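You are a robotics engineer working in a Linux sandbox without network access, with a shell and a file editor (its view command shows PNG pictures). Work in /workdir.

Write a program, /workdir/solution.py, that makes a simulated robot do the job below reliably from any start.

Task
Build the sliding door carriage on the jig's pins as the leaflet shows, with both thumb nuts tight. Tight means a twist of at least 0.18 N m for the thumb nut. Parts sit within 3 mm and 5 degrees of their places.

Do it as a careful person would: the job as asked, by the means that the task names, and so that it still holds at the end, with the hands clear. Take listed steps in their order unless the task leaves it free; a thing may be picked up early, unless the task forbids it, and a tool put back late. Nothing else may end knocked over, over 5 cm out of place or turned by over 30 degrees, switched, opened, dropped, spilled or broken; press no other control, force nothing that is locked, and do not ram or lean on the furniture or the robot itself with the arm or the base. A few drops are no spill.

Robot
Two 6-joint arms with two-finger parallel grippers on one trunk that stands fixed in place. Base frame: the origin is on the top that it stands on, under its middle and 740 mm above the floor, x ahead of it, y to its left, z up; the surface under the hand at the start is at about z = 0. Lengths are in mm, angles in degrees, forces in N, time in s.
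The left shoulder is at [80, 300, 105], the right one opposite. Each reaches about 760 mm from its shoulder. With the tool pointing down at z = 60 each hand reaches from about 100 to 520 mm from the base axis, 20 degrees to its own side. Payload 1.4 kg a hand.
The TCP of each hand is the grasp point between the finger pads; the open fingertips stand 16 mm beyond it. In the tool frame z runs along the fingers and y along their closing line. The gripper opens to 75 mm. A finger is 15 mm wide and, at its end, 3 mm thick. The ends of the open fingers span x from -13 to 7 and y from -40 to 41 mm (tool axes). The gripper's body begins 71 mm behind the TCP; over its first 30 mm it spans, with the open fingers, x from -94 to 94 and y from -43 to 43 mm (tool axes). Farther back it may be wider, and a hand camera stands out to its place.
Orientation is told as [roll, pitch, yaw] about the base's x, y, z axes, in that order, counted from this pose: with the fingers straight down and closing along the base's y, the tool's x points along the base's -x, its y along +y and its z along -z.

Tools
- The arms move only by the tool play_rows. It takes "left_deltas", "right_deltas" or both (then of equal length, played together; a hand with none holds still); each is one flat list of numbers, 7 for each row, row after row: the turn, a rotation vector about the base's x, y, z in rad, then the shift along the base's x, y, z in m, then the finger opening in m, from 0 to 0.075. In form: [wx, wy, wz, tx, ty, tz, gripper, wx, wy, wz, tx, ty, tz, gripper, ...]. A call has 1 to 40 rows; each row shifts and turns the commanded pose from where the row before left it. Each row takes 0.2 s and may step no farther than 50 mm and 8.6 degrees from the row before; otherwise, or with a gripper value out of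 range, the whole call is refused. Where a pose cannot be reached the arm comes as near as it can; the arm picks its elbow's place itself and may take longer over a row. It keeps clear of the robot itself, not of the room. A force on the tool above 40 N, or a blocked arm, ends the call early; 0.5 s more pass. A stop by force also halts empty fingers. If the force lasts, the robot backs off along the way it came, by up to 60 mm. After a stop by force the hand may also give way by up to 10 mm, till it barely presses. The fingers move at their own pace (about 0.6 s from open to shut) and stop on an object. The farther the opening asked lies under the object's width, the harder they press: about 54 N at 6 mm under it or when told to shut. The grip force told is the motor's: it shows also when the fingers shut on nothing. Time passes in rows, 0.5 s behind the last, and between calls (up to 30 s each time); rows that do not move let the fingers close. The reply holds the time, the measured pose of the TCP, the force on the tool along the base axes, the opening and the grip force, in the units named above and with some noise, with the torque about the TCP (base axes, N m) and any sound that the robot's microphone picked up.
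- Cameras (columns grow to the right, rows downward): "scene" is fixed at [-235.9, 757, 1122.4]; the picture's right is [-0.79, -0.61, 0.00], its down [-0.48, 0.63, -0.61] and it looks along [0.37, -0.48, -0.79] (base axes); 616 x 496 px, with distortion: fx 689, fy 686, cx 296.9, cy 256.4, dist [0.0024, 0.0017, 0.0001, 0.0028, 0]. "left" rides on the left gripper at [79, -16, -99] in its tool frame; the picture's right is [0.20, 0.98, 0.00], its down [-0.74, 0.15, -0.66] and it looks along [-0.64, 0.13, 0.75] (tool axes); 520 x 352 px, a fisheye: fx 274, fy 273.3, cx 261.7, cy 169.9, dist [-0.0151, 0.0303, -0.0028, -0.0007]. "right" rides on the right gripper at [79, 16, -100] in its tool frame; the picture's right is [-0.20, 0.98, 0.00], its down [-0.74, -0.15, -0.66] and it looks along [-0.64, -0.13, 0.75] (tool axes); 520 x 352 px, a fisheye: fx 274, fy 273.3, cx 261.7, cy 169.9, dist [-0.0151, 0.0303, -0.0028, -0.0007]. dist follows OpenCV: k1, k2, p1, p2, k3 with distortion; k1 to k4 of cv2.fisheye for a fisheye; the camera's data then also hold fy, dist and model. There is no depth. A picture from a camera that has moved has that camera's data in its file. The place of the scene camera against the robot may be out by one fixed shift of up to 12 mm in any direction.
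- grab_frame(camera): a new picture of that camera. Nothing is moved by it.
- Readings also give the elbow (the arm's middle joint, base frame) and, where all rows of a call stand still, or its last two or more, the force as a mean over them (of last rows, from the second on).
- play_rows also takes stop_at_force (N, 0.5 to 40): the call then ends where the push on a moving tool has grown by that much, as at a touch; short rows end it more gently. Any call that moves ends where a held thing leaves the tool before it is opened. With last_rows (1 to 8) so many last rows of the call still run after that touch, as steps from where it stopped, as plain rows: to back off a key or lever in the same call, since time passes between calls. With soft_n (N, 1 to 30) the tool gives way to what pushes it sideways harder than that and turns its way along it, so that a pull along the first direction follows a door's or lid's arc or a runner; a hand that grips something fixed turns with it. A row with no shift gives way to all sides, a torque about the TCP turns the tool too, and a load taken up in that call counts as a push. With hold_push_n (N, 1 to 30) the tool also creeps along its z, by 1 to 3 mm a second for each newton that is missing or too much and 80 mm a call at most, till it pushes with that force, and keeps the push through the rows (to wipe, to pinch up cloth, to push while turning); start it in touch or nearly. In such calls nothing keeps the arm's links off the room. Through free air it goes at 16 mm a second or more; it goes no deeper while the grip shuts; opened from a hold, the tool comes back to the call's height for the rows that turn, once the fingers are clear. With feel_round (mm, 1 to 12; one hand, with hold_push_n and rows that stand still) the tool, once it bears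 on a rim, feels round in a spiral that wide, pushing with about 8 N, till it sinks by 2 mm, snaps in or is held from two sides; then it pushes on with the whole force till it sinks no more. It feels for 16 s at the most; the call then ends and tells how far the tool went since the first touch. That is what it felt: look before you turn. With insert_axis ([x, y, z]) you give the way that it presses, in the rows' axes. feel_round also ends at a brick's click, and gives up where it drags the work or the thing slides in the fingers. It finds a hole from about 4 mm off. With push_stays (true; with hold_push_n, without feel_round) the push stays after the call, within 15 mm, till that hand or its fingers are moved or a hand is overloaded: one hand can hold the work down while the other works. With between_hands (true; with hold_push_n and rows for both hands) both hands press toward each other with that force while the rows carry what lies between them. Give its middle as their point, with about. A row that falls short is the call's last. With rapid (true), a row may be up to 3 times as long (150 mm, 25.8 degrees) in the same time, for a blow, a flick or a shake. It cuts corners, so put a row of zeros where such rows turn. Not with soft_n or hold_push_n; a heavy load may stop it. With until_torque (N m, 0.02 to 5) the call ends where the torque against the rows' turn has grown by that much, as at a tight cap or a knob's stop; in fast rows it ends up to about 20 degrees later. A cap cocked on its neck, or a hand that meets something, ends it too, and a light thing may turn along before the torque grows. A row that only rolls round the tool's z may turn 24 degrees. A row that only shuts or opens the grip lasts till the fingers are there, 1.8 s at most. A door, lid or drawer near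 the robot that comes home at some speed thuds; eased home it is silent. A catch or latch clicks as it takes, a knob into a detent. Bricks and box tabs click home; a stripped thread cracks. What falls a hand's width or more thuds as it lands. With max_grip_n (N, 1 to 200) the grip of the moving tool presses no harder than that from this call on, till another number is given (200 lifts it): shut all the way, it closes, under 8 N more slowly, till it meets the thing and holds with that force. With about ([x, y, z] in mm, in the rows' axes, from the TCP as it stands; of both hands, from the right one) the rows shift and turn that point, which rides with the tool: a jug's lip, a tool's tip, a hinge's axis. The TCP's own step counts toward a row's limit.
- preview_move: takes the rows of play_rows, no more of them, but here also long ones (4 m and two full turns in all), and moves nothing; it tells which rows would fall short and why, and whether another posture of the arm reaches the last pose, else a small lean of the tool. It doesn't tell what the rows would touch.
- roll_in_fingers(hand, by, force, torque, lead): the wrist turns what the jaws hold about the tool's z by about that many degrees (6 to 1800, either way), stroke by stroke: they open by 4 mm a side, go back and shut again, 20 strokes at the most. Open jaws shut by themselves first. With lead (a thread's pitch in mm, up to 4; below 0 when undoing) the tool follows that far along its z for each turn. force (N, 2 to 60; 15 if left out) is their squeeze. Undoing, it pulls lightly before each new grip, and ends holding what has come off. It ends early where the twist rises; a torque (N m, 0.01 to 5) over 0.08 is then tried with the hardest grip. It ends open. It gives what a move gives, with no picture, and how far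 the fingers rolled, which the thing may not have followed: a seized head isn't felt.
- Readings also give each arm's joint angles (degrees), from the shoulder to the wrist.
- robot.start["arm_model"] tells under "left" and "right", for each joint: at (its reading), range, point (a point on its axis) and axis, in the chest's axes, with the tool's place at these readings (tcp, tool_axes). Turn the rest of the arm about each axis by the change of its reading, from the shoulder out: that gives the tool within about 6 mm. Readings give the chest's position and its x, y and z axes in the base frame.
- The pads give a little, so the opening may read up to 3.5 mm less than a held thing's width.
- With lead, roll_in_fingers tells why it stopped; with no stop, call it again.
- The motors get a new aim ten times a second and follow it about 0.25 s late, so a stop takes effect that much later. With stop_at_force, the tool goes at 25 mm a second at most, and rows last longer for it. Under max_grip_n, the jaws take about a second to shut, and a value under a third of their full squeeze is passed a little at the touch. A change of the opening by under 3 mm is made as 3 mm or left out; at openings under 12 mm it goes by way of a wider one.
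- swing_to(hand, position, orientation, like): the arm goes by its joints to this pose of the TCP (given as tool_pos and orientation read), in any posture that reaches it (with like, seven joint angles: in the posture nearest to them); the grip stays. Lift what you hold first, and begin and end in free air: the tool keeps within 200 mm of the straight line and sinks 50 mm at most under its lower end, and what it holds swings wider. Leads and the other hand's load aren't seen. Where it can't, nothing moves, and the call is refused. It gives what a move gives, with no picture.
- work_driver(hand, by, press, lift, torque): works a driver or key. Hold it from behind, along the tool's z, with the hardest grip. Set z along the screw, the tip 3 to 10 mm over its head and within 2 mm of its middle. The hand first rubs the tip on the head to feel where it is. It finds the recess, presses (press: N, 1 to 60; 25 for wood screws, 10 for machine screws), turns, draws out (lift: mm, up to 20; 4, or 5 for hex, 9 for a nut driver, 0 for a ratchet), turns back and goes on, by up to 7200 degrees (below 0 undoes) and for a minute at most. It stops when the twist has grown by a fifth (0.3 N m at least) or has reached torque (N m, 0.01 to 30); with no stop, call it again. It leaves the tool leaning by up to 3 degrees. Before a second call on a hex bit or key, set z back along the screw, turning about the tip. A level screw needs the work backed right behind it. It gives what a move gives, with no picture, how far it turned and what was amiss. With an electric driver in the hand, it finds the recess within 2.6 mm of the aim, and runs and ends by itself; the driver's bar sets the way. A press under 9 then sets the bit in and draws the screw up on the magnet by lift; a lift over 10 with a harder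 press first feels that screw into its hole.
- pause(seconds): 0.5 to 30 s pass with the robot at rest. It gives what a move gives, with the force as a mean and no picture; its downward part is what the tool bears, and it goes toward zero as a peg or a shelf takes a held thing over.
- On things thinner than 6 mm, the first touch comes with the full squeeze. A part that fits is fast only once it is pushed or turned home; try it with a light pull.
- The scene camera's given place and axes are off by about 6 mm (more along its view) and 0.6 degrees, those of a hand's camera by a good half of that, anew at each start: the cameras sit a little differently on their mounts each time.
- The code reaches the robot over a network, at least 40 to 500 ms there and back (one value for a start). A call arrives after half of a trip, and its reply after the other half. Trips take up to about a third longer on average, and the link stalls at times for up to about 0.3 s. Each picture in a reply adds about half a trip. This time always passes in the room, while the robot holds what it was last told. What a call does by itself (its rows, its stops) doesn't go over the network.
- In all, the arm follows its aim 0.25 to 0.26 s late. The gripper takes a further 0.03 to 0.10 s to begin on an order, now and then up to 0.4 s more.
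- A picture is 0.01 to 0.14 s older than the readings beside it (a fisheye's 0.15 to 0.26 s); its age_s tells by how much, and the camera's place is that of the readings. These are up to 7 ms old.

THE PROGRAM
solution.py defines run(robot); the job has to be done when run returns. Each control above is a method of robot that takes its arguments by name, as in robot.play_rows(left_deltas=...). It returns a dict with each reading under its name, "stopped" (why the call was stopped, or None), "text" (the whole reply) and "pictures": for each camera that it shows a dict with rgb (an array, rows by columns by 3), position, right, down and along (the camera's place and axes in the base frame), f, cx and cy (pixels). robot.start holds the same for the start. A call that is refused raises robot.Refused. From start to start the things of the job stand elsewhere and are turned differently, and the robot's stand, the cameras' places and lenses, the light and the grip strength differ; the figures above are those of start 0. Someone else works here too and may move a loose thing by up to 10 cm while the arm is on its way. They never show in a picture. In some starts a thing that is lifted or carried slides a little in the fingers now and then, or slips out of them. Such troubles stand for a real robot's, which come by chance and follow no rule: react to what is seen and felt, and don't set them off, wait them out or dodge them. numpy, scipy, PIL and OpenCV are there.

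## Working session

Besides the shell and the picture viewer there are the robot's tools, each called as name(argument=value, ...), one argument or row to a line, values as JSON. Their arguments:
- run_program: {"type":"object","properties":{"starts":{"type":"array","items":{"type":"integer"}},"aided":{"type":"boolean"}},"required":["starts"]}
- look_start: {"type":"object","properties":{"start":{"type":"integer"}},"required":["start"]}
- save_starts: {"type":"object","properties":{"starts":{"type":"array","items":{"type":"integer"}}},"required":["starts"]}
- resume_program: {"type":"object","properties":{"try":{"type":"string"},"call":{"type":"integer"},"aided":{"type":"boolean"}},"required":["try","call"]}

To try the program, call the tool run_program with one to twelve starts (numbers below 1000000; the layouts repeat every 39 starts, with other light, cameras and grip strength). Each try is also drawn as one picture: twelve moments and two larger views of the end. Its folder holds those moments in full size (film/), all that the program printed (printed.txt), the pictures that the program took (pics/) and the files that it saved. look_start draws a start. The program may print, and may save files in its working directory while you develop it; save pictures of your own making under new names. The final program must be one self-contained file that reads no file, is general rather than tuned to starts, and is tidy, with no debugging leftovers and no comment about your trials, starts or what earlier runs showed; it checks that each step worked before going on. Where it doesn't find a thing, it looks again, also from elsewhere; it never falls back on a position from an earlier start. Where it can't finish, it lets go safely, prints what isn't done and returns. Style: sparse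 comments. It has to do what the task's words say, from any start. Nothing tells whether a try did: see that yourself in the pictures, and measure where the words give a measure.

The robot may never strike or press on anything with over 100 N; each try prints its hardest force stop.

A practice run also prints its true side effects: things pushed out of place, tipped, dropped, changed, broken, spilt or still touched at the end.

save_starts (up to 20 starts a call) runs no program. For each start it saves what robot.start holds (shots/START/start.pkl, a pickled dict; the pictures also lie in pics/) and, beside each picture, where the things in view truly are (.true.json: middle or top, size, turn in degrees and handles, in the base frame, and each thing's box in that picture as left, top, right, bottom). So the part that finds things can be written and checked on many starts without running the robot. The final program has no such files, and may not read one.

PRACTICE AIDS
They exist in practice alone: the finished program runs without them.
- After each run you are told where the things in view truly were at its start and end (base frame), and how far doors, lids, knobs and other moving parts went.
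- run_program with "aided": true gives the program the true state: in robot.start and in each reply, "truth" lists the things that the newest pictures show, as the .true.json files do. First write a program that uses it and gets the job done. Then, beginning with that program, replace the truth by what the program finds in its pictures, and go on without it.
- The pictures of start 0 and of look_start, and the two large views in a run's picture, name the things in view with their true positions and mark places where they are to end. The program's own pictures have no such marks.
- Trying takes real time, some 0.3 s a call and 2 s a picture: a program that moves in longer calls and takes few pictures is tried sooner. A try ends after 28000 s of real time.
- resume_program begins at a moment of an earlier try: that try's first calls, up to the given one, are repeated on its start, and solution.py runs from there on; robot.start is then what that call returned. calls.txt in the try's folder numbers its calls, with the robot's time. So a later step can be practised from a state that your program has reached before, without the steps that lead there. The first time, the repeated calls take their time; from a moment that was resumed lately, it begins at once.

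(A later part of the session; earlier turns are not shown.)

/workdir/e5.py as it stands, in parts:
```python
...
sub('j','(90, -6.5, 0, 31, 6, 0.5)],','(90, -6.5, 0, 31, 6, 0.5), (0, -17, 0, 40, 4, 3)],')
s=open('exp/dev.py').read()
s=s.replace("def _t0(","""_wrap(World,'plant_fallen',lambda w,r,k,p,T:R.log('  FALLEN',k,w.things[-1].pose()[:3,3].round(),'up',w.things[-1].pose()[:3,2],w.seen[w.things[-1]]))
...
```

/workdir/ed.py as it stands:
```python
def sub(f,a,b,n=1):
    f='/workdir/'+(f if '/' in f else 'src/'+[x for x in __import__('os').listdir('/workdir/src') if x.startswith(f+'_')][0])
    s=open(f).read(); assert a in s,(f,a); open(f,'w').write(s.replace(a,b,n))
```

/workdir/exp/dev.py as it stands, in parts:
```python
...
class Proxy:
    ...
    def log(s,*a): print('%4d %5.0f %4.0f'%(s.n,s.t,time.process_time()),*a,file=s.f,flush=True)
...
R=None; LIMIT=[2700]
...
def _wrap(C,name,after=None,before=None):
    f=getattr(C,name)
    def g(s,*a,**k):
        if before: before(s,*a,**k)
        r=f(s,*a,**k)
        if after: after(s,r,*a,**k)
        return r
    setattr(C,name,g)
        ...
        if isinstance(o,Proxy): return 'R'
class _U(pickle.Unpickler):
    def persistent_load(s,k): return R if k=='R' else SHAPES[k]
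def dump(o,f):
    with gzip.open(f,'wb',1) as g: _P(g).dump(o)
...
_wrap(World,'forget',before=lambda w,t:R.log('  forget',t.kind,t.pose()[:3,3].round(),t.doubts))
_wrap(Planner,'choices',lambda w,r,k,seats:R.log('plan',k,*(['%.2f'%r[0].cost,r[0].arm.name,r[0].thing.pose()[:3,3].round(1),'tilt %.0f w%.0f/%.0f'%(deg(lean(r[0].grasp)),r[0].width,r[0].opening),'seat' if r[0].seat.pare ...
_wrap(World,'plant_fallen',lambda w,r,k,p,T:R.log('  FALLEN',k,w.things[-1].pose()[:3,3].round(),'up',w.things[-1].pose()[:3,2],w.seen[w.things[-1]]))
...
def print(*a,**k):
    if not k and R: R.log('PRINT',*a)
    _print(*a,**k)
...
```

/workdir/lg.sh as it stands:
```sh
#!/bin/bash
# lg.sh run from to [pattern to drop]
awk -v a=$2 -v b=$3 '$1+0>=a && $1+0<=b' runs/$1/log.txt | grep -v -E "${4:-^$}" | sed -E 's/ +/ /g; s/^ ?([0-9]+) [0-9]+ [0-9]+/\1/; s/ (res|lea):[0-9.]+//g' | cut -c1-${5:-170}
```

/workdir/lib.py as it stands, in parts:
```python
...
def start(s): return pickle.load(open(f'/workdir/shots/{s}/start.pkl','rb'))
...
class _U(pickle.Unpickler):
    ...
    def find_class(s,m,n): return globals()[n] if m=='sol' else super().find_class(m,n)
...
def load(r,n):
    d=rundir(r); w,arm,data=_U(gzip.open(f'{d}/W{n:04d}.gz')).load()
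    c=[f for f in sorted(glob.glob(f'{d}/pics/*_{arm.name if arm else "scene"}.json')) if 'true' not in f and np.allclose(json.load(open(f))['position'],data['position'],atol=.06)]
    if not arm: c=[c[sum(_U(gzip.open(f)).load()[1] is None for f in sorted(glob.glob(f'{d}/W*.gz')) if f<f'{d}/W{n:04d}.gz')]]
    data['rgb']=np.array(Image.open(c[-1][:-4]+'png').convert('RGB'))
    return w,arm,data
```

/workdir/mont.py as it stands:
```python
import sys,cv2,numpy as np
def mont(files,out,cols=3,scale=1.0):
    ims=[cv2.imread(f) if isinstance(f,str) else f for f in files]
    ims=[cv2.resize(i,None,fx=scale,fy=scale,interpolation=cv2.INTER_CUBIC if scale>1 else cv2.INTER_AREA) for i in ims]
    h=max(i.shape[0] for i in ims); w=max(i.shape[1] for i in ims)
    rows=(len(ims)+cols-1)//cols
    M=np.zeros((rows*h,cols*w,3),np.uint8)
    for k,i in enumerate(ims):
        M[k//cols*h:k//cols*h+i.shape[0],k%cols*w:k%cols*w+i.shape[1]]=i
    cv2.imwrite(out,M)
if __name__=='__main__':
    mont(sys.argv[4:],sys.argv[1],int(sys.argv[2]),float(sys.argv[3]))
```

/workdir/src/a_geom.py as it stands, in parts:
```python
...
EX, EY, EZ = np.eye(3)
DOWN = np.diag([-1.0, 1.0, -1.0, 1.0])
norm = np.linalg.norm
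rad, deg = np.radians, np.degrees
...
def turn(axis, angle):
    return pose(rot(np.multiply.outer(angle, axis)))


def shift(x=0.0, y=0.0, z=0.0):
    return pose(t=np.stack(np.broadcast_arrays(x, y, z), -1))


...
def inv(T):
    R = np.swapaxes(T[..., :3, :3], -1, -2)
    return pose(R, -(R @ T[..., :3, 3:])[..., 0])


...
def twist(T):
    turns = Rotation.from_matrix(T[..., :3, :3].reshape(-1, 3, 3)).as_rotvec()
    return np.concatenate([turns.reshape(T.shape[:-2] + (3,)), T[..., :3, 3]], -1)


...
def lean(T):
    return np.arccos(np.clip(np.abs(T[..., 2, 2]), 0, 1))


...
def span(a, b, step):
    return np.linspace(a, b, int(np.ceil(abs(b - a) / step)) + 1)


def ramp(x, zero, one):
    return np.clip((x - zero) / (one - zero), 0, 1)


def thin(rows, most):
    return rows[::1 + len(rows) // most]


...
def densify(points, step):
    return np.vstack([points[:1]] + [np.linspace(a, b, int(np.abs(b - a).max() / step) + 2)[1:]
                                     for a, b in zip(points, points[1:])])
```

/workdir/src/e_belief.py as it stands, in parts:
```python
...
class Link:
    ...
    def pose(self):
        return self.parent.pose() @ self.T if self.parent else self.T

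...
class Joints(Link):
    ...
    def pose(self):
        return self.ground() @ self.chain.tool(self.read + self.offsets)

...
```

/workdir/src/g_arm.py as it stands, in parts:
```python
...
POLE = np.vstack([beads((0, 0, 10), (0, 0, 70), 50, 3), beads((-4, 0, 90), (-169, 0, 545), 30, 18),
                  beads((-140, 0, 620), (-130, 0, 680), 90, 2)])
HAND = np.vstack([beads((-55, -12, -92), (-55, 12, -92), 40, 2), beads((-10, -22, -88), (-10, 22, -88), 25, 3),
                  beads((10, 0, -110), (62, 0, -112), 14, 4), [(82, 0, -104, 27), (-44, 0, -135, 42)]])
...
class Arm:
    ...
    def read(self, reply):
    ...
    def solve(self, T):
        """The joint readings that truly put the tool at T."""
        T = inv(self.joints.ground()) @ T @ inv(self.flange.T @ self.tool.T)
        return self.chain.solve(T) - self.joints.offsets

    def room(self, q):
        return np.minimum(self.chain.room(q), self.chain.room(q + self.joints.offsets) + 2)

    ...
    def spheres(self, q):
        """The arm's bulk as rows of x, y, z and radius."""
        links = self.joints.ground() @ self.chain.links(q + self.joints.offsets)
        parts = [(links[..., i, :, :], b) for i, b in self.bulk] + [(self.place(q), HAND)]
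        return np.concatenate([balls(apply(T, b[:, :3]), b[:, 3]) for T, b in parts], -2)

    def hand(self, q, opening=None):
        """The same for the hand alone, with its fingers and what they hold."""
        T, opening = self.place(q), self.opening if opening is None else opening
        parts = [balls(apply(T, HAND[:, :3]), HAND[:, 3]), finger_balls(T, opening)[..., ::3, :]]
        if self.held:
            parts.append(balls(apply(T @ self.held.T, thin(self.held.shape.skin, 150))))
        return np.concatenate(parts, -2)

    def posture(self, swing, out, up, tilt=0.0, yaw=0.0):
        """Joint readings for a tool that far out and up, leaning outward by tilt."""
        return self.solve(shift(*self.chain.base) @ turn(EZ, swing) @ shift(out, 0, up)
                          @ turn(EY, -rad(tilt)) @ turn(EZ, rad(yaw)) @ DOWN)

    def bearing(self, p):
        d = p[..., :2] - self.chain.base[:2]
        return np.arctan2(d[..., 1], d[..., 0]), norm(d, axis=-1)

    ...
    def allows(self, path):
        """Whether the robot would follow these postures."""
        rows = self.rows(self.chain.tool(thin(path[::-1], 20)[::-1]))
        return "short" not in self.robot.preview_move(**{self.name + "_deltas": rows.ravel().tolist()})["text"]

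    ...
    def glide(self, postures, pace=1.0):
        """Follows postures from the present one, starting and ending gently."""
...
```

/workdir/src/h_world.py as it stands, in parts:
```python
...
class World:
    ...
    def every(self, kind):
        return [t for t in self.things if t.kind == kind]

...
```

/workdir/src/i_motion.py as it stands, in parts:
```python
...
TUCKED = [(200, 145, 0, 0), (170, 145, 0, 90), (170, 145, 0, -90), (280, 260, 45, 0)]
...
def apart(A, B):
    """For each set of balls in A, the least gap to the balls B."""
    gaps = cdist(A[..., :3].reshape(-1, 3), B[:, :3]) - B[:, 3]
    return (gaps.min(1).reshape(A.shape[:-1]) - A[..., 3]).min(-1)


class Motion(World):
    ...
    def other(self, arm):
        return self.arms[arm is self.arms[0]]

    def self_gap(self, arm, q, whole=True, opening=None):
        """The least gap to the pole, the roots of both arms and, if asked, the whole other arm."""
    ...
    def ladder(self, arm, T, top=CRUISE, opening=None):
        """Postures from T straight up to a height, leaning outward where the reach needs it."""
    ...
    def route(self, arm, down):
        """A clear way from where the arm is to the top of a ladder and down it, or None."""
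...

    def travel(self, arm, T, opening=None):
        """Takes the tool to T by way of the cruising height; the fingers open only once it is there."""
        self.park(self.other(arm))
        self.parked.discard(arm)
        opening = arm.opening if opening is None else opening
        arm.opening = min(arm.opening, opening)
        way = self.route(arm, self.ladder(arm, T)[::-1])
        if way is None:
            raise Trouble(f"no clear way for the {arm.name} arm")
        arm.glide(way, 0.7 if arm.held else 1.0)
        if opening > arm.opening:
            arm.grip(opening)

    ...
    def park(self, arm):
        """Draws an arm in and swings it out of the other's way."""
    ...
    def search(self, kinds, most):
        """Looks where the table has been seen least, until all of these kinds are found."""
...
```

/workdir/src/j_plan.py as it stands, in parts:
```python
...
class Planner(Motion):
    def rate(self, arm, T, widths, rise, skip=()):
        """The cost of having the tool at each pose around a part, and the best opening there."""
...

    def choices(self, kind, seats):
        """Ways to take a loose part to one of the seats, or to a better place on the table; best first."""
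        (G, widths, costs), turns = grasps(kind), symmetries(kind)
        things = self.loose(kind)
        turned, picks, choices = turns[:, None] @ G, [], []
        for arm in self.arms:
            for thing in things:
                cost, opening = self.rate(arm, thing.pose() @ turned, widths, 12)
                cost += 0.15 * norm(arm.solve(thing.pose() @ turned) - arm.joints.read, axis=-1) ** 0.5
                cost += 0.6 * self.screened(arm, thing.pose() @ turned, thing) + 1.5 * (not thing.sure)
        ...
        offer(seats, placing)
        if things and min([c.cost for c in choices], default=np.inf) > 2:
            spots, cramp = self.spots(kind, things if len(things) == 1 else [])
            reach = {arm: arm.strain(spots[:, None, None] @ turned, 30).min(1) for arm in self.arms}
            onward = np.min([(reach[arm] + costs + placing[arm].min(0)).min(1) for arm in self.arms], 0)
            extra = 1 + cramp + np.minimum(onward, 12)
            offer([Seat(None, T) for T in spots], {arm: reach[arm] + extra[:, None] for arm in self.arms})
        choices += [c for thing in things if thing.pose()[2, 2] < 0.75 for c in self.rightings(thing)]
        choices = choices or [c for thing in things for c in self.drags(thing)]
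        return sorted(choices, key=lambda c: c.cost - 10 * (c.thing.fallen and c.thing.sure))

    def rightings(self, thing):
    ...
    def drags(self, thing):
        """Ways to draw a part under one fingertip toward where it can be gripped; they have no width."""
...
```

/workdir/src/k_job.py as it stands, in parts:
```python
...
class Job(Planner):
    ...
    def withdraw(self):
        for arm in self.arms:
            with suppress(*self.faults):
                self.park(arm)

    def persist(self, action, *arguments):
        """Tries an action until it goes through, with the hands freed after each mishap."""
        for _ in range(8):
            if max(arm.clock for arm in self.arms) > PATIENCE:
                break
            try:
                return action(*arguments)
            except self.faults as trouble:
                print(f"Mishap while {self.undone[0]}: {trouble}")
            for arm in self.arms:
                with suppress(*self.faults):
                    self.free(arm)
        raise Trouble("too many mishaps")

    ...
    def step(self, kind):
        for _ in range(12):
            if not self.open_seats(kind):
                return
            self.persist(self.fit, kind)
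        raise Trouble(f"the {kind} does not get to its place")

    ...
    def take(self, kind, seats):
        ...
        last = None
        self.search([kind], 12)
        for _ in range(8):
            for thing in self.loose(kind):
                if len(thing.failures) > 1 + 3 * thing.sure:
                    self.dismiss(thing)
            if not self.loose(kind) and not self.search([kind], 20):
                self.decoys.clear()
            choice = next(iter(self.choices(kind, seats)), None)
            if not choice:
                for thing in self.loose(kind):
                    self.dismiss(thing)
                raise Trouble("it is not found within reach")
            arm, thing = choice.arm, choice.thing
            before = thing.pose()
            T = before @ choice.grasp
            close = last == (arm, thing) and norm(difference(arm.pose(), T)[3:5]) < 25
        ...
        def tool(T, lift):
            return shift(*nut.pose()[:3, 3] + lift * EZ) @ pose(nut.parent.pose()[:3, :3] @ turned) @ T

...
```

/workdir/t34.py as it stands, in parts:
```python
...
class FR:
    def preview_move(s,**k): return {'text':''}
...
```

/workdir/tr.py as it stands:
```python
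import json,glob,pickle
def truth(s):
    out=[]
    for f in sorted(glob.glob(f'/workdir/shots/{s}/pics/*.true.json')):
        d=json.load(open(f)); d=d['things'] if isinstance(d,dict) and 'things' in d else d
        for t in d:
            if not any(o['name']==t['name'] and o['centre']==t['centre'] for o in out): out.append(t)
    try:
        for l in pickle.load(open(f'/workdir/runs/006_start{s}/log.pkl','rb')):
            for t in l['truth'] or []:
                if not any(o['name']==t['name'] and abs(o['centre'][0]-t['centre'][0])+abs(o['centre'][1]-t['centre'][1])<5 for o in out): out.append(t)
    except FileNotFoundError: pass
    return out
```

View /workdir/v/m.png

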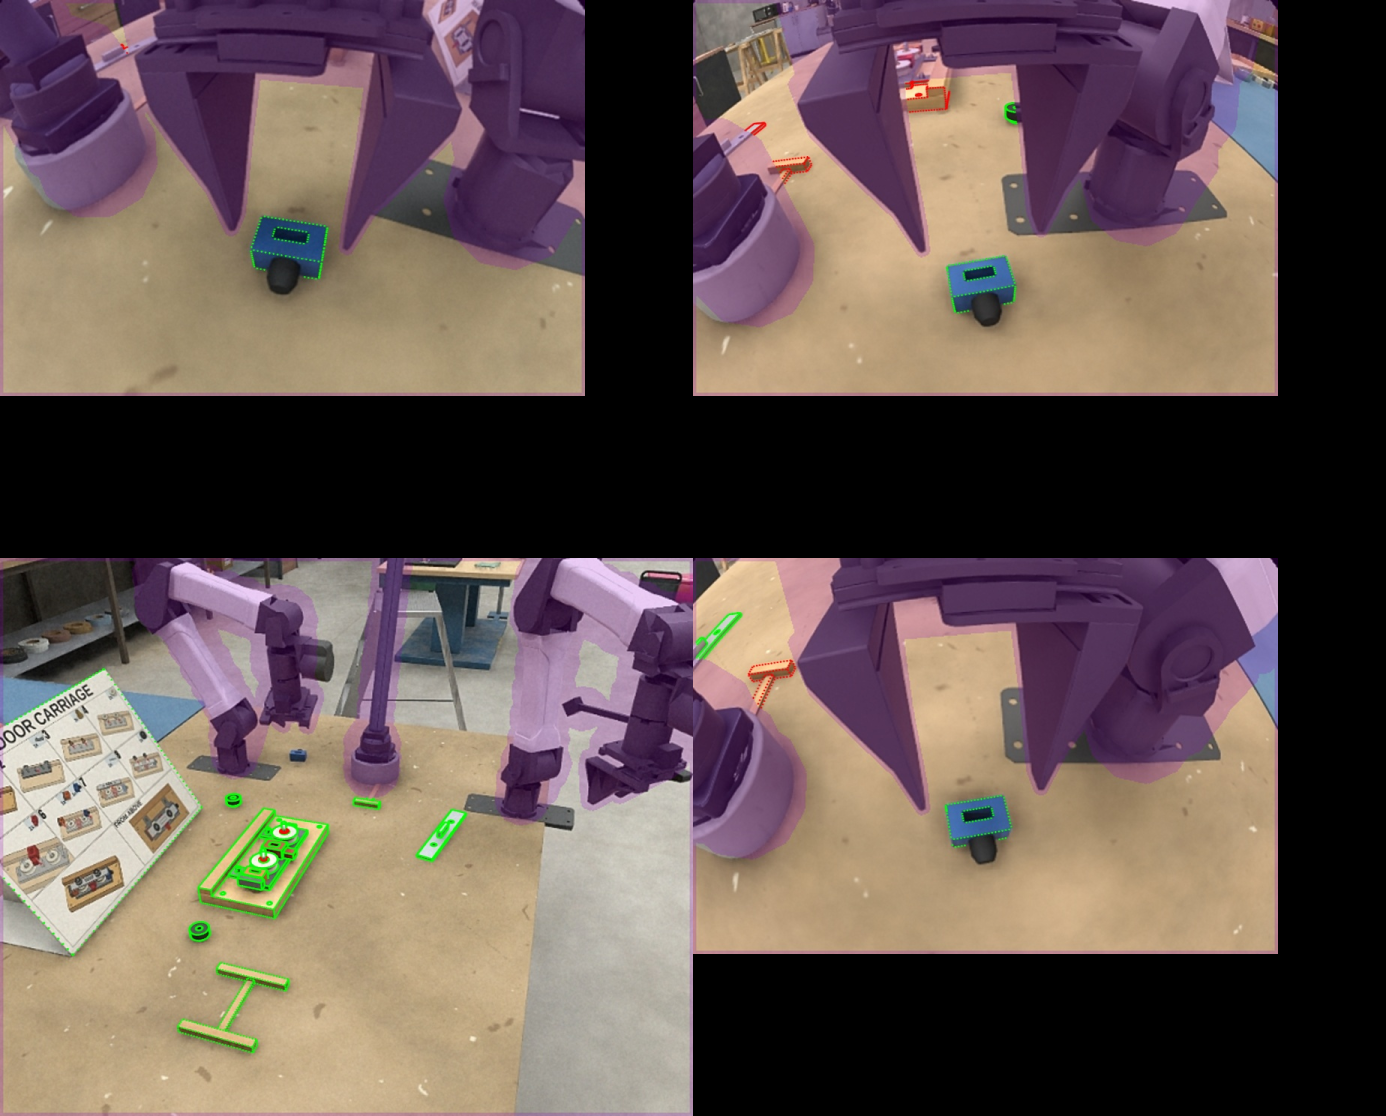

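```bash
cd /workdir && cat build.sh && cat > exp/probe_body.py <<'EOF'


import re
def run(robot):
    w = Job(robot)
    for arm in w.arms:
        arm.opening = 0.0
        arm.glide([arm.posture(arm.bearing(arm.pose()[:3, 3])[0], *TUCKED[0])])
    for arm in w.arms:
        w.park(arm)
    print('base', [a.chain.base for a in w.arms])
    arm = w.arms[0]
    arm.opening = 20.0
    zs = [80, 60, 40, 30, 25, 20, 15, 10, 5, 0, -5, -10]
    for x in (150, 120, 100, 80, 60, 40, 20, 0, -25, -50, -75, -100, -130):
        line = []
        for y in (-200, -175, -150, -125, -100, 100, 125, 150):
            arm = w.arms[int(y > 0)]
            best = None
            for yaw in (0, 90, -90):
                sw = arm.bearing(np.array([x, y, 0.]))[0]
                T = lambda z: shift(x, y, z + 16) @ turn(EZ, sw + rad(yaw)) @ turn(EY, -rad(0)) @ DOWN
                q = arm.chain.solve(np.array([T(z) for z in zs]))
                if arm.chain.room(q).min() < 0: continue
                path = densify(np.vstack([arm.joints.read, q[0]]), 0.04)
                path = thin(path[::-1], 15)[::-1]
                rows = arm.rows(arm.chain.tool(np.vstack([path, q[1:]])))
                t = robot.preview_move(**{arm.name + "_deltas": rows.ravel().tolist()})["text"]
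                m = re.search(r'fall short: row ([\d, ]+)', t)
                if not m: v = -99
                else:
                    r = [int(k) for k in m.group(1).replace(',', ' ').split()]
                    r = [k - len(path) for k in r if k >= len(path)]
                    v = zs[r[0]] if r else -99
                best = v if best is None else min(best, v)
                if best == -99: break
            line.append('   .' if best is None else '  ok' if best == -99 else '%4d' % best)
        print('%4d' % x, *line)
    print(t[:600])
EOF
./build.sh exp/probe_body.py
```

```text
#!/bin/bash
# build.sh [extra files...] -> solution.py
cd /workdir; cat src/[a-y]_*.py "$@" > solution.py; python3 -m py_compile solution.py && wc -l solution.py
2120 solution.py
```

run_program(
  starts=[506],
  aided=true,
)

```text
start 506: the program ran to its end; ended at 18 s after 96 calls; force stops 0; side effects: none; picture: runs/032_start506/film.png
truly, at the start (base frame, mm): carriage frame middle [427.0, 87.0, 22.0], turned 101.0 degrees; axle bush middle [702.0, 125.0, 10.0], turned -135.0 degrees; grooved door wheel middle [761.0, -47.0, 8.0], turned -102.0 degrees; axle bush middle [212.0, -38.0, 10.0], turned -82.0 degrees; grooved door wheel middle [329.0, 87.0, 8.0], turned 21.0 degrees; anti-jump block middle [113.0, -128.0, 9.0], turned 45.0 degrees; end buffer middle [14.0, -92.0, 9.0], turned 179.0 degrees; track wiper middle [516.0, -185.0, 9.0], turned -133.0 degrees; cover bar middle [192.0, 178.0, 9.0], turned -11.0 degrees; thumb nut middle [564.0, -108.0, 8.0], turned -76.0 degrees; thumb nut middle [204.0, -229.0, 8.0], turned -109.0 degrees; leaflet middle [454.0, -364.0, 133.0], turned -177.0 degrees
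truly, at the end (base frame, mm): carriage frame middle [427.0, 87.0, 22.0], turned 101.0 degrees; axle bush middle [702.0, 125.0, 10.0], turned -135.0 degrees; grooved door wheel middle [761.0, -47.0, 8.0], turned -102.0 degrees; axle bush middle [212.0, -38.0, 10.0], turned -82.0 degrees; grooved door wheel middle [329.0, 87.0, 8.0], turned 21.0 degrees; anti-jump block middle [113.0, -128.0, 9.0], turned 45.0 degrees; end buffer middle [14.0, -92.0, 9.0], turned 179.0 degrees; track wiper middle [516.0, -185.0, 9.0], turned -133.0 degrees; cover bar middle [192.0, 178.0, 9.0], turned -11.0 degrees; thumb nut middle [564.0, -108.0, 8.0], turned -76.0 degrees; thumb nut middle [204.0, -229.0, 8.0], turned -109.0 degrees; leaflet middle [407.0, -444.0, 133.0], turned -156.0 degrees
base [array([ 59.9, 300. ,   0. ]), array([  59.9, -300. ,    0. ])]
 150    .    .    .   ok   ok   ok   ok    .
 120    .    .   ok   ok   ok   ok   ok   ok
 100    .    .   ok   ok   ok   ok   ok   ok
  80    .    .   ok   ok   ok   ok   ok   ok
  60    .    .   ok   ok   ok   ok   ok   ok
  40    .    .   ok   ok   ok   ok   ok   ok
  20    .    .   ok   ok   ok   ok   ok   ok
   0    .    .   ok   ok   ok   ok   ok   ok
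 -25    .    .   ok   ok   ok   ok   ok   ok
 -50    .    .    .   ok   ok   ok   ok    .
 -75    .    .    .   ok   ok   ok   ok    .
-100    .    .    .   20   40   30   20    .
-130    .    .    .    .   80   80    .    .
right hand would fall short: row 14, 15, 16, 17, 18, 19, 20, 21, 22, 23, 24, 25 (row 14: the arm would meet the robot's body; short by 22.0 mm and 2.0 degrees; no clear posture reaches the last pose from here; it does with the tool turned by [10.0, 28.0, 0.0] degrees about the base axes)
```

```bash
cd /workdir && export OMP_NUM_THREADS=1 OPENBLAS_NUM_THREADS=1 && cat > t50.py <<'EOF'
from lib import *
from lib import _U
for n in (578,588,598,760,770):
    w,arm,data=_U(gzip.open(f'runs/031_start506/W{n:04d}.gz')).load()
    th=w.every('buffer')[0]
    q0=arm.joints.read
    o=w.other(arm); theirs=np.vstack([o.spheres(o.joints.read),o.hand(o.joints.read)])
    print(n,arm.name,deg(q0).round(),arm.pose()[:3,3])
    T=arm.pose()
    for z in (T[2,3],40,30,22):
        q=arm.solve(shift(z=z-T[2,3])@T)[None]
        s,h=arm.spheres(q),arm.hand(q,50)
        print('  z%.0f'%z,'own',apart(h[0],s[0][:10]),'arm-pole',apart(s[:,3:-len(HAND)],POLE),'hand-pole',apart(h,POLE),'hand-root',apart(h,theirs[:3]),'arm-root',apart(s[:,3:-len(HAND)],theirs[:3]),'other',apart(np.concatenate([s,h],1),theirs[3:]))
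EOF
python3 t50.py; grep -n "meet the robot" runs/0[23]*/log.txt | grep play_rows | cut -c1-200 | head -20
```

```text
runs/031_start506/log.txt:321: 579   752  103    STOP play_rows None ["left hand out of reach, approached as far as the arm can: row 2 (row 2: the arm would meet the robot's body; short by 3.0 mm and 
runs/031_start506/log.txt:327: 591   774  104    STOP play_rows None ["right hand out of reach, approached as far as the arm can: row 5 (row 5: the arm would meet the robot's body; short by 16.0 mm an
runs/031_start506/log.txt:335: 601   784  106    STOP play_rows None ["right hand out of reach, approached as far as the arm can: row 4 (row 4: the arm would meet the robot's body; short by 4.0 mm and
runs/031_start506/log.txt:381: 761  1015  157    STOP play_rows None ["left hand out of reach, approached as far as the arm can: row 3 (row 3: the arm would meet the robot's body; short by 5.0 mm and 
runs/031_start506/log.txt:388: 773  1036  158    STOP play_rows None ["right hand out of reach, approached as far as the arm can: row 5 (row 5: the arm would meet the robot's body; short by 15.0 mm anTraceback (most recent call last):
  File "/workdir/t50.py", line 4, in <module>
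    w,arm,data=_U(gzip.open(f'runs/031_start506/W{n:04d}.gz')).load()
               ~~~~~~~~~~~~~~~~~~~~~~~~~~~~~~~~~~~~~~~~~~~~~~~~~~~~^^
  File "/workdir/lib.py", line 25, in find_class
    def find_class(s,m,n): return globals()[n] if m=='sol' else super().find_class(m,n)
                                                                ~~~~~~~~~~~~~~~~~~^^^^^
AttributeError: Can't get attribute 'Refused' on <module '__main__' from '/workdir/t50.py'>
```

```bash
cd /workdir && export OMP_NUM_THREADS=1 OPENBLAS_NUM_THREADS=1 && sed -i "s/def find_class(s,m,n): return globals()\[n\] if m=='sol' else/def find_class(s,m,n): return KeyError if 'Refused' in n else globals()[n] if m=='sol' else/" lib.py && python3 t50.py
```

```text
578 left [ 94.  50.  50.  80.  91. 104.] [ -26.23 -175.16   41.98]
  z42 own 182.5829766740245 arm-pole [27.74] hand-pole [73.46] hand-root [23.57] arm-root [46.27] other [28.42]
  z40 own 183.3825389189795 arm-pole [27.57] hand-pole [73.03] hand-root [23.76] arm-root [45.36] other [28.42]
  z30 own 187.26593202581654 arm-pole [26.51] hand-pole [71.31] hand-root [22.32] arm-root [41.11] other [28.27]
  z22 own 190.20217744915755 arm-pole [25.12] hand-pole [70.52] hand-root [21.4] arm-root [38.14] other [28.34]
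588 right [112. -32. 139.  77. 100. 105.] [ -27.87 -174.85   72.64]
  z73 own 13.072352001767555 arm-pole [93.79] hand-pole [84.12] hand-root [391.24] arm-root [407.33] other [363.92]
  z40 own 8.587736867251678 arm-pole [91.04] hand-pole [74.31] hand-root [388.32] arm-root [399.85] other [368.68]
  z30 own 7.470144572506669 arm-pole [90.68] hand-pole [72.43] hand-root [387.78] arm-root [397.95] other [370.57]
  z22 own 5.8449457287301385 arm-pole [90.07] hand-pole [71.21] hand-root [387.49] arm-root [396.58] other [372.22]
598 right [ 85. -30. 142.  74.  81.  78.] [ -20.12 -173.37   72.73]
  z73 own 10.712848385894802 arm-pole [105.89] hand-pole [78.43] hand-root [379.64] arm-root [387.32] other [349.9]
  z40 own 9.856240370695701 arm-pole [95.42] hand-pole [70.83] hand-root [377.63] arm-root [380.59] other [355.98]
  z30 own 8.836316115338292 arm-pole [91.08] hand-pole [70.] hand-root [377.35] arm-root [378.95] other [358.27]
  z22 own 8.716395747409393 arm-pole [87.92] hand-pole [69.93] hand-root [376.69] arm-root [377.78] other [360.24]
760 left [ 94.  49.  50.  80.  91. 104.] [ -26.26 -174.37   44.05]
  z44 own 181.5528409924201 arm-pole [27.53] hand-pole [73.15] hand-root [34.16] arm-root [56.7] other [36.77]
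  z40 own 183.19798799106292 arm-pole [27.18] hand-pole [72.22] hand-root [34.42] arm-root [54.92] other [36.73]
  z30 own 187.07256512558962 arm-pole [26.12] hand-pole [70.48] hand-root [32.86] arm-root [50.9] other [37.14]
  z22 own 190.00347760817147 arm-pole [24.71] hand-pole [69.68] hand-root [31.97] arm-root [48.1] other [37.67]
770 right [111. -32. 139.  77. 100. 105.] [ -26.87 -174.43   73.37]
  z73 own 13.575052475805705 arm-pole [93.83] hand-pole [84.67] hand-root [394.94] arm-root [412.54] other [357.73]
  z40 own 8.733484891271388 arm-pole [90.98] hand-pole [74.53] hand-root [391.67] arm-root [404.87] other [362.53]
  z30 own 7.70135160623208 arm-pole [90.62] hand-pole [72.42] hand-root [391.13] arm-root [402.97] other [364.41]
  z22 own 6.0103248222035575 arm-pole [89.99] hand-pole [71.19] hand-root [390.39] arm-root [401.59] other [366.06]
```

```bash
cd /workdir && cp -r src old/src_031 && python3 - <<'EOF'
from ed import sub
sub('i', '''    def travel(self, arm, T, opening=None):''', '''    def admits(self, arm, T):
        """Whether the robot lets the tool go to T; it is asked only where that is near its own body."""
        if self.self_gap(arm, arm.solve(T)[None], False) > 30:
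            return True
        self.park(self.other(arm))
        way = self.route(arm, self.ladder(arm, T)[::-1])
        return way is not None and arm.allows(densify(np.vstack([arm.joints.read, way]), 0.04))

    def travel(self, arm, T, opening=None):''')
sub('j', '''    def choices(self, kind, seats):
        """Ways to take a loose part to one of the seats, or to a better place on the table; best first."""''',
'''    def choose(self, kind, seats):
        """The best way to take a loose part to one of the seats or to a better place on the table, or None."""''')
sub('j', '''        choices = choices or [c for thing in things for c in self.drags(thing)]
        return sorted(choices, key=lambda c: c.cost - 10 * (c.thing.fallen and c.thing.sure))
''', '''        return self.best(choices) or self.best([c for thing in things for c in self.drags(thing)])

    def best(self, choices):
        for choice in sorted(choices, key=lambda c: c.cost - 10 * (c.thing.fallen and c.thing.sure))[:60]:
            if self.admits(choice.arm, shift(z=-5) @ choice.thing.pose() @ choice.grasp):
                return choice
''')
sub('k', "choice = next(iter(self.choices(kind, seats)), None)", "choice = self.choose(kind, seats)")
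sub('k', '''        for _ in range(8):
            if max(arm.clock''', '''        for _ in range(12):
            if max(arm.clock''')
s=open('exp/dev.py').read()
s=s.replace("_wrap(Planner,'choices',lambda w,r,k,seats:R.log('plan',k,*(['%.2f'%r[0].cost,r[0].arm.name,r[0].thing.pose()[:3,3].round(1),'tilt %.0f w%.0f/%.0f'%(deg(lean(r[0].grasp)),r[0].width,r[0].opening),'seat' if r[0].seat.parent else 'RELAY',r[0].seat.T[:3,3].round()] if r else ['none'])))",
"_wrap(Planner,'choose',lambda w,r,k,seats:R.log('plan',k,*(['%.2f'%r.cost,r.arm.name,r.thing.pose()[:3,3].round(1),'tilt %.0f w%.0f/%.0f'%(deg(lean(r.grasp)),r.width,r.opening),'seat' if r.seat.parent else 'RELAY',r.seat.T[:3,3].round()] if r else ['none'])))\n_wrap(Motion,'admits',lambda w,r,a,T:r or R.log('  REFUSED',a.name,'tilt %.0f'%deg(lean(T))))")
s=s.replace("class _U(pickle.Unpickler):\n","class _U(pickle.Unpickler):\n    def find_class(s,m,n): return R.Refused if 'Refused' in n else super().find_class(m,n)\n")
open('exp/dev.py','w').write(s)
EOF
cat exp/r38.py; grep -c choose exp/dev.py; grep -n "def thin\|def densify" -A8 src/a_geom.py; sed -n 558,566p runs/031_start506/calls.txt | cut -c1-150
```

```text
FAR=[]
def _go(w):
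    LIMIT[0]=520
    World.missing=lambda s,k:0
    Planner.choices=lambda s,kind,seats: sorted(s.drags(FAR[0]),key=lambda c:c.cost)
    for k in ('wheel','bush'):
        for i in range(3):
            FAR[:]=[t for t in w.loose(k) if t.pose()[0,3]>645]
            if not FAR: break
            try: w.take(k,[])
            except Trouble as e: R.log('TROUBLE',e); w.rise(w.arms[k=='wheel']); break
    w.withdraw()
RESUME=('/workdir/runs/020_start38/cp_101.gz',_go)
_wrap(Job,'drag',lambda w,r,c:R.log('DRAGGED',c.thing.pose()[:3,3],w.seen.get(c.thing)),lambda w,c:R.log('DRAG',deg(lean(c.grasp)),(c.thing.pose()@c.grasp)[:3,3],c.seat.T[:3,3]))
_wrap(Arm,'move',lambda a,r,p:a.opening==75 and R.log('    mv',a.pose()[:3,3],'lag',difference(a.aim,a.reading)[3:],'F',a.force))
1
128:def thin(rows, most):
129-    return rows[::1 + len(rows) // most]
130-
131-
132-def piecewise(function, rows):
133-    return np.concatenate([function(part) for part in np.array_split(rows, 1 + len(rows) // 2000)])
134-
135-
136:def densify(points, step):
137-    return np.vstack([points[:1]] + [np.linspace(a, b, int(np.abs(b - a).max() / step) + 2)[1:]
138-                                     for a, b in zip(points, points[1:])])
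139-
140-
558 713.1 s grab_frame
559 714.2 s pause
560 714.2 s grab_frame
561 728.9 s preview_move
562 732.7 s play_rows
563 732.7 s preview_move
564 740.3 s play_rows
565 741.4 s play_rows
566 741.5 s grab_frame
```

```bash
cd /workdir && cp runs/031_start506/W0578.gz runs/031_start506/cp_578.gz && cat > exp/r506.py <<'EOF'
def _go(t):
    w=t[0]
    LIMIT[0]=1100
    w.step('buffer')
    w.withdraw()
RESUME=('/workdir/runs/031_start506/cp_578.gz',_go)
EOF
./build.sh exp/dev.py exp/r506.py
```

```text
2213 solution.py
```

resume_program(
  try="031_start506",
  call=578,
)

```text
start 506: the program ran to its end; ended at 1106 s after 226 calls; force stops 0; side effects: none; picture: runs/033_start506/film.png
truly, at the start (base frame, mm): carriage frame middle [427.0, 87.0, 22.0], turned 101.0 degrees; axle bush middle [702.0, 125.0, 10.0], turned -135.0 degrees; grooved door wheel middle [761.0, -47.0, 8.0], turned -102.0 degrees; axle bush middle [212.0, -38.0, 10.0], turned -82.0 degrees; grooved door wheel middle [329.0, 87.0, 8.0], turned 21.0 degrees; anti-jump block middle [113.0, -128.0, 9.0], turned 45.0 degrees; end buffer middle [14.0, -92.0, 9.0], turned 179.0 degrees; track wiper middle [516.0, -185.0, 9.0], turned -133.0 degrees; cover bar middle [192.0, 178.0, 9.0], turned -11.0 degrees; thumb nut middle [564.0, -108.0, 8.0], turned -76.0 degrees; thumb nut middle [204.0, -229.0, 8.0], turned -109.0 degrees; leaflet middle [454.0, -364.0, 133.0], turned -177.0 degrees
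truly, at the end (base frame, mm): carriage frame middle [370.0, -82.0, 40.0], turned -180.0 degrees; axle bush middle [414.0, -70.0, 36.0], turned -162.0 degrees; grooved door wheel middle [414.0, -70.0, 36.0], turned -114.0 degrees; grooved door wheel middle [327.0, -69.0, 36.0], turned -24.0 degrees; anti-jump block middle [370.0, -61.0, 35.0], turned 180.0 degrees; end buffer middle [-29.0, -171.0, 9.0], turned -171.0 degrees; track wiper middle [454.0, -70.0, 35.0], turned 180.0 degrees; cover bar middle [192.0, 178.0, 9.0], turned -11.0 degrees; thumb nut middle [564.0, -108.0, 8.0], turned -76.0 degrees; thumb nut middle [204.0, -229.0, 8.0], turned -109.0 degrees
Mishap while fitting the buffer: it has not followed the finger
Mishap while fitting the buffer: no clear way for the right arm
Mishap while fitting the buffer: it does not come into plain view
) for joint in q.T])))
    ~~~~~~~~~^^^^^^^^^^^^^^^^^^^^^^^^^^^^^^^^^^^^^^^^^^^^^^^^^^^^^^^^^^^^^^^^^^^^^^^^^^^^^
  File "solution.py", line 2131, in g
    r=f(s,*a,**k)
  File "solution.py", line 956, in move
    if reason := self.play(poses):
                 ~~~~~~~~~^^^^^^^
  File "solution.py", line 2131, in g
    r=f(s,*a,**k)
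  File "solution.py", line 948, in play
    reply = self.robot.play_rows(**deltas, **options)
  File "solution.py", line 2113, in g
    if s.t>LIMIT[0]: raise RuntimeError('time limit')
                     ^^^^^^^^^^^^^^^^^^^^^^^^^^^^^^^^
RuntimeError: time limit
```

```bash
cd /workdir && ./lg.sh 033_start506 0 900 | cut -c1-260 | awk '{k=$2" "$3" "$4" "$5; if($2=="REFUSED"||$2=="STOP"){c[$2" "$3" "$4" "$5]++; next} for(i in c){printf "[%s x%d] ", i, c[i]} delete c; print}' | cut -c1-400 | head -70; grep STOP runs/033_start506/log.txt | cut -c1-330 | sed -n '1,4p;30,33p'
```

```text
578 CHECKPOINT buffer
[REFUSED right tilt 12 x1] [STOP preview_move None ["left x2] [REFUSED right tilt 0 x1] [REFUSED left tilt 0 x1] [REFUSED right tilt 8 x1] [STOP preview_move None ["right x3] 590 plan buffer 5.28 right [ -23.1 -174.9 0. ] tilt 12 w0/75 RELAY [ -90. -147. 0.]
594 grip 75.0 -> 74.9 [ 0.8 0.3 -0.6] 0.1
597 look r buf:0.93 
[REFUSED right tilt 12 x1] [REFUSED right tilt 0 x1] [REFUSED right tilt 8 x1] 597 plan buffer 5.28 right [ -23.2 -174.5 0. ] tilt 12 w0/75 RELAY [ -90. -147. 0.]
602 look r buf:0.88 
602 DRAG 12.49692209522639 [ -49.66 -136.46 42.31] [ -89.71 -146.99 0.02]
605 descended [0.01 0.18 0.32] [-0.07 0.44 0.33]
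611 look r buf:0.00 
611 forget buffer [ -90. -147. 0.] 1
611 plant buffer [ -26. -164. 0.] -171 
611 PRINT Mishap while fitting the buffer: it has not followed the finger
[REFUSED right tilt 12 x1] [REFUSED right tilt 0 x1] [REFUSED right tilt 16 x1] [REFUSED left tilt 0 x1] [REFUSED right tilt 8 x1] 612 plan buffer 5.15 right [ -26. -164.5 0. ] tilt 13 w0/75 RELAY [ -97. -150. 0.]
617 look r buf:0.94 
[REFUSED right tilt 12 x1] [REFUSED right tilt 0 x1] [REFUSED right tilt 16 x1] [REFUSED left tilt 0 x1] [REFUSED right tilt 8 x1] [STOP preview_move None ["right x1] 622 plan buffer 5.15 right [ -26. -164.2 0. ] tilt 13 w0/75 RELAY [ -97. -150. 0.]
628 look r buf:0.94 
[REFUSED right tilt 12 x1] [REFUSED right tilt 0 x1] [REFUSED right tilt 16 x1] [REFUSED left tilt 0 x1] [REFUSED right tilt 8 x1] [STOP preview_move None ["right x1] 633 plan buffer 5.15 right [ -26. -164.1 0. ] tilt 13 w0/75 RELAY [ -97. -150. 0.]
633 PRINT Mishap while fitting the buffer: no clear way for the right arm
[REFUSED right tilt 12 x1] [REFUSED right tilt 0 x1] [REFUSED right tilt 16 x1] [REFUSED left tilt 0 x1] [REFUSED right tilt 8 x1] [STOP preview_move None ["right x4] 645 plan buffer 5.59 right [ -26. -164.1 0. ] tilt 19 w0/75 RELAY [ -97. -150. 0.]
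650 look r buf:0.94 
[REFUSED right tilt 12 x1] [REFUSED right tilt 0 x1] [REFUSED right tilt 16 x1] [REFUSED left tilt 0 x1] [REFUSED right tilt 8 x1] [STOP preview_move None ["right x4] 662 plan buffer 5.61 right [ -25.3 -163.9 0. ] tilt 19 w0/75 RELAY [ -96. -150. 0.]
667 look r buf:0.95 
[REFUSED right tilt 12 x1] [REFUSED right tilt 0 x1] [REFUSED right tilt 16 x1] [REFUSED left tilt 0 x1] [REFUSED right tilt 8 x1] [STOP preview_move None ["right x4] 679 plan buffer 5.62 right [ -25. -163.9 0.1] tilt 19 w0/75 RELAY [ -96. -150. 0.]
684 look r buf:0.91 
[REFUSED right tilt 12 x1] [REFUSED right tilt 0 x1] [REFUSED right tilt 16 x1] [REFUSED left tilt 0 x1] [REFUSED right tilt 8 x1] [STOP preview_move None ["right x4] 696 plan buffer 5.63 right [ -24.8 -163.9 0.1] tilt 19 w0/75 RELAY [ -95. -150. 0.]
701 look r buf:0.92 
[REFUSED right tilt 12 x1] [REFUSED right tilt 0 x1] [REFUSED right tilt 16 x1] [REFUSED left tilt 0 x1] [REFUSED right tilt 8 x1] [STOP preview_move None ["right x4] 713 plan buffer 5.63 right [ -24.6 -163.9 0.1] tilt 19 w0/75 RELAY [ -95. -150. 0.]
718 look r buf:0.95 
[REFUSED right tilt 12 x1] [REFUSED right tilt 0 x1] [REFUSED right tilt 16 x1] [REFUSED left tilt 0 x1] [REFUSED right tilt 8 x1] [STOP preview_move None ["right x4] 730 plan buffer 5.63 right [ -24.5 -163.9 0.1] tilt 19 w0/75 RELAY [ -95. -150. 0.]
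735 look r buf:0.95 
[REFUSED right tilt 12 x1] [REFUSED right tilt 0 x1] [REFUSED right tilt 16 x1] [REFUSED left tilt 0 x1] [REFUSED right tilt 8 x1] [STOP preview_move None ["right x4] 747 plan buffer 5.63 right [ -24.5 -163.9 0.1] tilt 19 w0/75 RELAY [ -95. -150. 0.]
752 look r buf:0.94 
[REFUSED right tilt 12 x1] [REFUSED right tilt 0 x1] [REFUSED right tilt 16 x1] [REFUSED left tilt 0 x1] [REFUSED right tilt 8 x1] [STOP preview_move None ["right x4] 764 plan buffer 5.63 right [ -24.4 -163.9 0.1] tilt 19 w0/75 RELAY [ -95. -150. 0.]
769 look r buf:0.94 
769 forget buffer [ -24. -164. 0.] 0
769 PRINT Mishap while fitting the buffer: it does not come into plain view
771 look s jig:0.93 fra:0.78 bar:0.84 blo:0.84 wip:0.73 whe:0.88 whe:0.89 nut:0.87 nut:0.72 
776 plant buffer [ -25. -165. -0.] -171 
776 look r jig:0.80 fra:0.80 blo:0.76 wip:0.33 whe:0.88 whe:0.82 nut:0.89 buf:0.94 
[REFUSED right tilt 0 x1] [STOP preview_move None ["right x1] 780 plan buffer 0.58 right [ -25. -164.7 -0. ] tilt 8 w34/50 seat [77. 0. 8.]
783 grip 50.0 -> 49.8 [0.1 0.3 0. ] 0.0
786 look r buf:0.97 
[REFUSED right tilt 12 x1] [STOP preview_move None ["left x1] [REFUSED right tilt 0 x1] [REFUSED right tilt 16 x1] [REFUSED left tilt 0 x1] [REFUSED right tilt 8 x1] [STOP preview_move None ["right x8] 802 plan buffer 5.16 right [ -24.8 -164.2 0. ] tilt 13 w0/75 RELAY [ -95. -150. 0.]
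804 Traceback (most recent call last):
 File "solution.py", line 2193, in run
 w=_U(gzip.open(RESUME[0])).load(); R.n=int(RESUME[0].split('_')[-1][:-3]); RESUME[1](w)
 ~~~~~~~~~^^^
 File "solution.py", line 2211, in _go
 w.step('buffer')
 ~~~~~~^^^^^^^^^^
 File "solution.py", line 2131, in g
 r=f(s,*a,**k)
 File "solution.py", line 1828, in step
 self.persist(self.fit, kind)
 ~~~~~~~~~~~~^^^^^^^^^^^^^^^^
 File "solution.py", line 1811, in persist
 return action(*arguments)
 File "solution.py", line 1833, in fit
 choice = self.take(kind, seats)
 File "solution.py", line 1861, in take
 self.travel(arm, arm.place(above), choice.opening)
 ~~~~~~~~~~~^^^^^^^^^^^^^^^^^^^^^^^^^^^^^^^^^^^^^^^
 File "solution.py", line 1497, in travel
 arm.glide(way, 0.7 if arm.held else 1.0)
 ~~~~~~~~~^^^^^^^^^^^^^^^^^^^^^^^^^^^^^^^
 File "solution.py", line 968, in glide
 self.move(self.chain.tool(np.transpose([np.interp(at, way, joint) for joint in q.T])))
 ~~~~~~~~~^^^^^^^^^^^^^^^^^^^^^^^^^^^^^^^^^^^^^^^^^^^^^^^^^^^^^^^^^^^^^^^^^^^^^^^^^^^^^
 File "solution.py", line 2131, in g
 r=f(s,*a,**k)
 579   750    1    STOP preview_move None ["left hand would fall short: row 3, 4 (row 3: the arm would meet the robot's body; short by 6.0 mm and 0.0 degrees; no clear posture reaches the last pose from here; it does with the tool turned by [-9"]
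 581   750    1    STOP preview_move None ["left hand would fall short: row 15 (row 15: the arm would meet the robot's body; short by 14.0 mm and 0.0 degrees; no clear posture reaches the last pose from here; it does with the tool turned by [-9"]
 586   763    2    STOP preview_move None ["right hand would fall short: row 19, 20 (row 19: the arm would meet the robot's body; short by 23.0 mm and 0.0 degrees; no clear posture reaches the last pose from here)"]
 588   763    2    STOP preview_move None ["right hand would fall short: row 16, 17, 18 (row 16: the arm would meet the robot's body; short by 4.0 mm and 0.0 degrees; no clear posture reaches the last pose from here)"]
 724  1000  134    STOP preview_move None ["right hand would fall short: row 8, 9, 10, 11 (row 8: the arm would meet the robot's body; short by 6.0 mm and 0.0 degrees; no clear posture reaches the last pose from here)"]
 726  1000  134    STOP preview_move None ["right hand would fall short: row 15, 16, 17 (row 15: the arm would meet the robot's body; short by 13.0 mm and 0.0 degrees; no clear posture reaches the last pose from here)"]
 737  1022  147    STOP preview_move None ["right hand would fall short: row 10, 11, 12, 13 (row 10: the arm would meet the robot's body; short by 5.0 mm and 0.0 degrees; no clear posture reaches the last pose from here)"]
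 739  1022  147    STOP preview_move None ["right hand would fall short: row 13, 14, 15 (row 13: the arm would meet the robot's body; short by 15.0 mm and 0.0 degrees; no clear posture reaches the last pose from here)"]
```

```bash
cd /workdir && grep -h -o "would meet[^;]*;" runs/*/log.txt | sort | uniq -c; python3 mont.py v/m.png 2 0.75 runs/033_start506/L0602.jpg runs/033_start506/L0611.jpg; sed -n 1,3p runs/033_start506/calls.txt; sed -n 600,612p runs/033_start506/calls.txt | cut -c1-200; python3 - <<'EOF'
import pickle,numpy as np
s=pickle.load(open('shots/0/start.pkl','rb'))
print(s['arm_model']['right']['range'])
EOF
grep -n '"buffer"' -B1 -A6 src/b_shapes.py | head -40
```

```text
    133 would meet the robot's body;
1 10.1 s play_rows
2 12.4 s play_rows
3 12.5 s preview_move
600 799.2 s grab_frame
601 800.3 s pause
602 800.3 s grab_frame
603 801.4 s play_rows
604 802.1 s play_rows
605 802.9 s play_rows
606 804.5 s play_rows
607 808.6 s play_rows
608 812.0 s play_rows
609 812.0 s grab_frame
610 813.1 s pause
611 813.1 s grab_frame
612 815.0 s play_rows
[[-148.0, 173.0], [-88.0, 118.0], [0.0, 0.0], [2.0, 175.0], [-88.0, 88.0], [2.0, 178.0], [-118.0, 118.0]]
144-                   slots=[(-3.55, 3.55, -8.55, 8.55, 18)]),
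145:    "buffer": Shape({"blue": [(-9, 12, -17, 17, 0, 18)]}, slots=[(-3.55, 3.55, -8.55, 8.55, 18)],
146-                    rounded={"black": [(12, 26, -8, 8, 1, 17)]}),
147-    "bar": Shape({"aluminium": [box(85, 14, 0, 5), box(18, 3.8, 5, 17)]},
148-                 bores=[(s * STUD, 0, 4.7, 5) for s in BOTH], step=2.5),
149-    "nut": Shape({"black": [(0, 0, 13.9, 4.6, 16.1), (0, 0, 8.8, 0, 4.6)]}, bores=[(0, 0, 4.55, 16.1)], step=1.5),
150-    "rests": Shape({"beech": [box(6, 50, 0, 10.2, (-301 + s * 51.5, -80.3)) for s in BOTH]
151-                    + [box(6, 25, 0, 10.2, (300.7 + s * 61.3, -100.3)) for s in BOTH]
--
156-ROUND = ("bush", "wheel", "nut")
157:TWO_FACED = ("wiper", "buffer")
158-
159-
```

View /workdir/v/m.png

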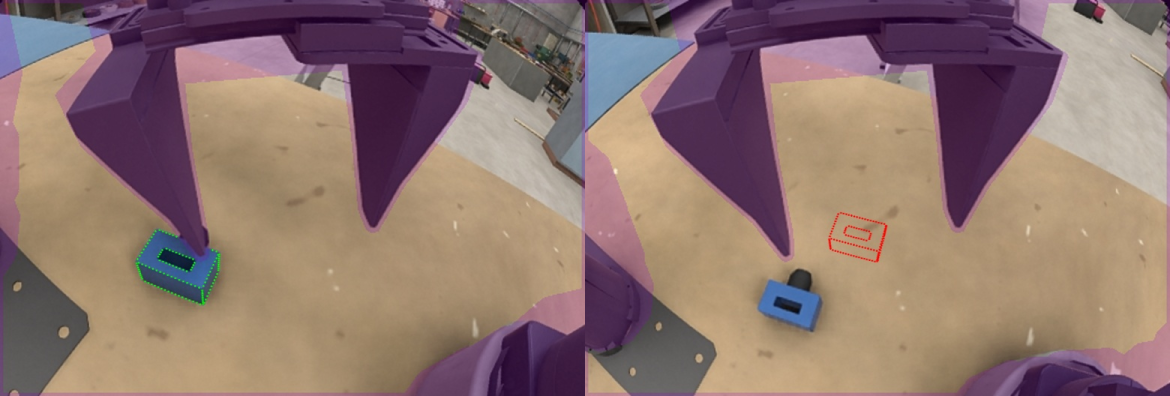

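```bash
cd /workdir && python3 - <<'EOF'
from ed import sub
sub('i', '''            return True
        self.park(self.other(arm))
        way = self.route(arm, self.ladder(arm, T)[::-1])
        return way is not None and arm.allows(densify(np.vstack([arm.joints.read, way]), 0.04))
''', '''            return True
        if any(a is arm and unlike(barred, T) < 4 for a, barred in self.barred):
            return False
        self.park(self.other(arm))
        way = self.route(arm, self.ladder(arm, T)[::-1])
        if way is not None and arm.allows(densify(np.vstack([arm.joints.read, way]), 0.04)):
            return True
        self.barred.append((arm, T))
        return False
''')
sub('i', "        self.parked = set()\n", "        self.parked, self.barred = set(), []\n")
sub('i', '''class Motion(World):''', '''def unlike(A, B):
    """How far apart two tool poses are, in mm."""
    return norm(twist(inv(A) @ B) * [30, 30, 30, 1, 1, 1], axis=-1)


class Motion(World):''')
sub('j', '''    return sum(1.5 * ramp(norm(twist(inv(failed) @ G) * [30, 30, 30, 1, 1, 1], axis=-1), 30, 0)
               for a, failed in thing.failures if a is arm)''', '''    return sum(1.5 * ramp(unlike(failed, G), 30, 0) for a, failed in thing.failures if a is arm)''')
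sub('j', '''        ways = pose(t=turn(EZ, span(0, 2 * np.pi, 0.2)[1:])[:, None, :3, 0] * span(0, 72, 9)[:, None])
''', '''        heads = turn(EZ, span(0, 2 * np.pi, 0.2)[1:])[:, :3, 0]
        ways = pose(t=heads[:, None] * span(0, 72, 9)[:, None])
''')
sub('j', '''                cost = cramp + self.rate(arm, ways[:, ::4] @ T, 75, 10, [thing])[0].max(1)
''', '''                cost = cramp + self.rate(arm, ways[:, ::4] @ T, 75, 10, [thing])[0].max(1)
                cost += heads @ spot[:3, 0] * beyond / 8
''')
sub('j', "cost.min() - beyond / 8 + mistrust", "cost.min() + mistrust")
EOF
sed -i 's/    w=t\[0\]/    w=t[0]; w.barred=[]/' exp/r506.py; ./build.sh exp/dev.py exp/r506.py
```

```text
2224 solution.py
```

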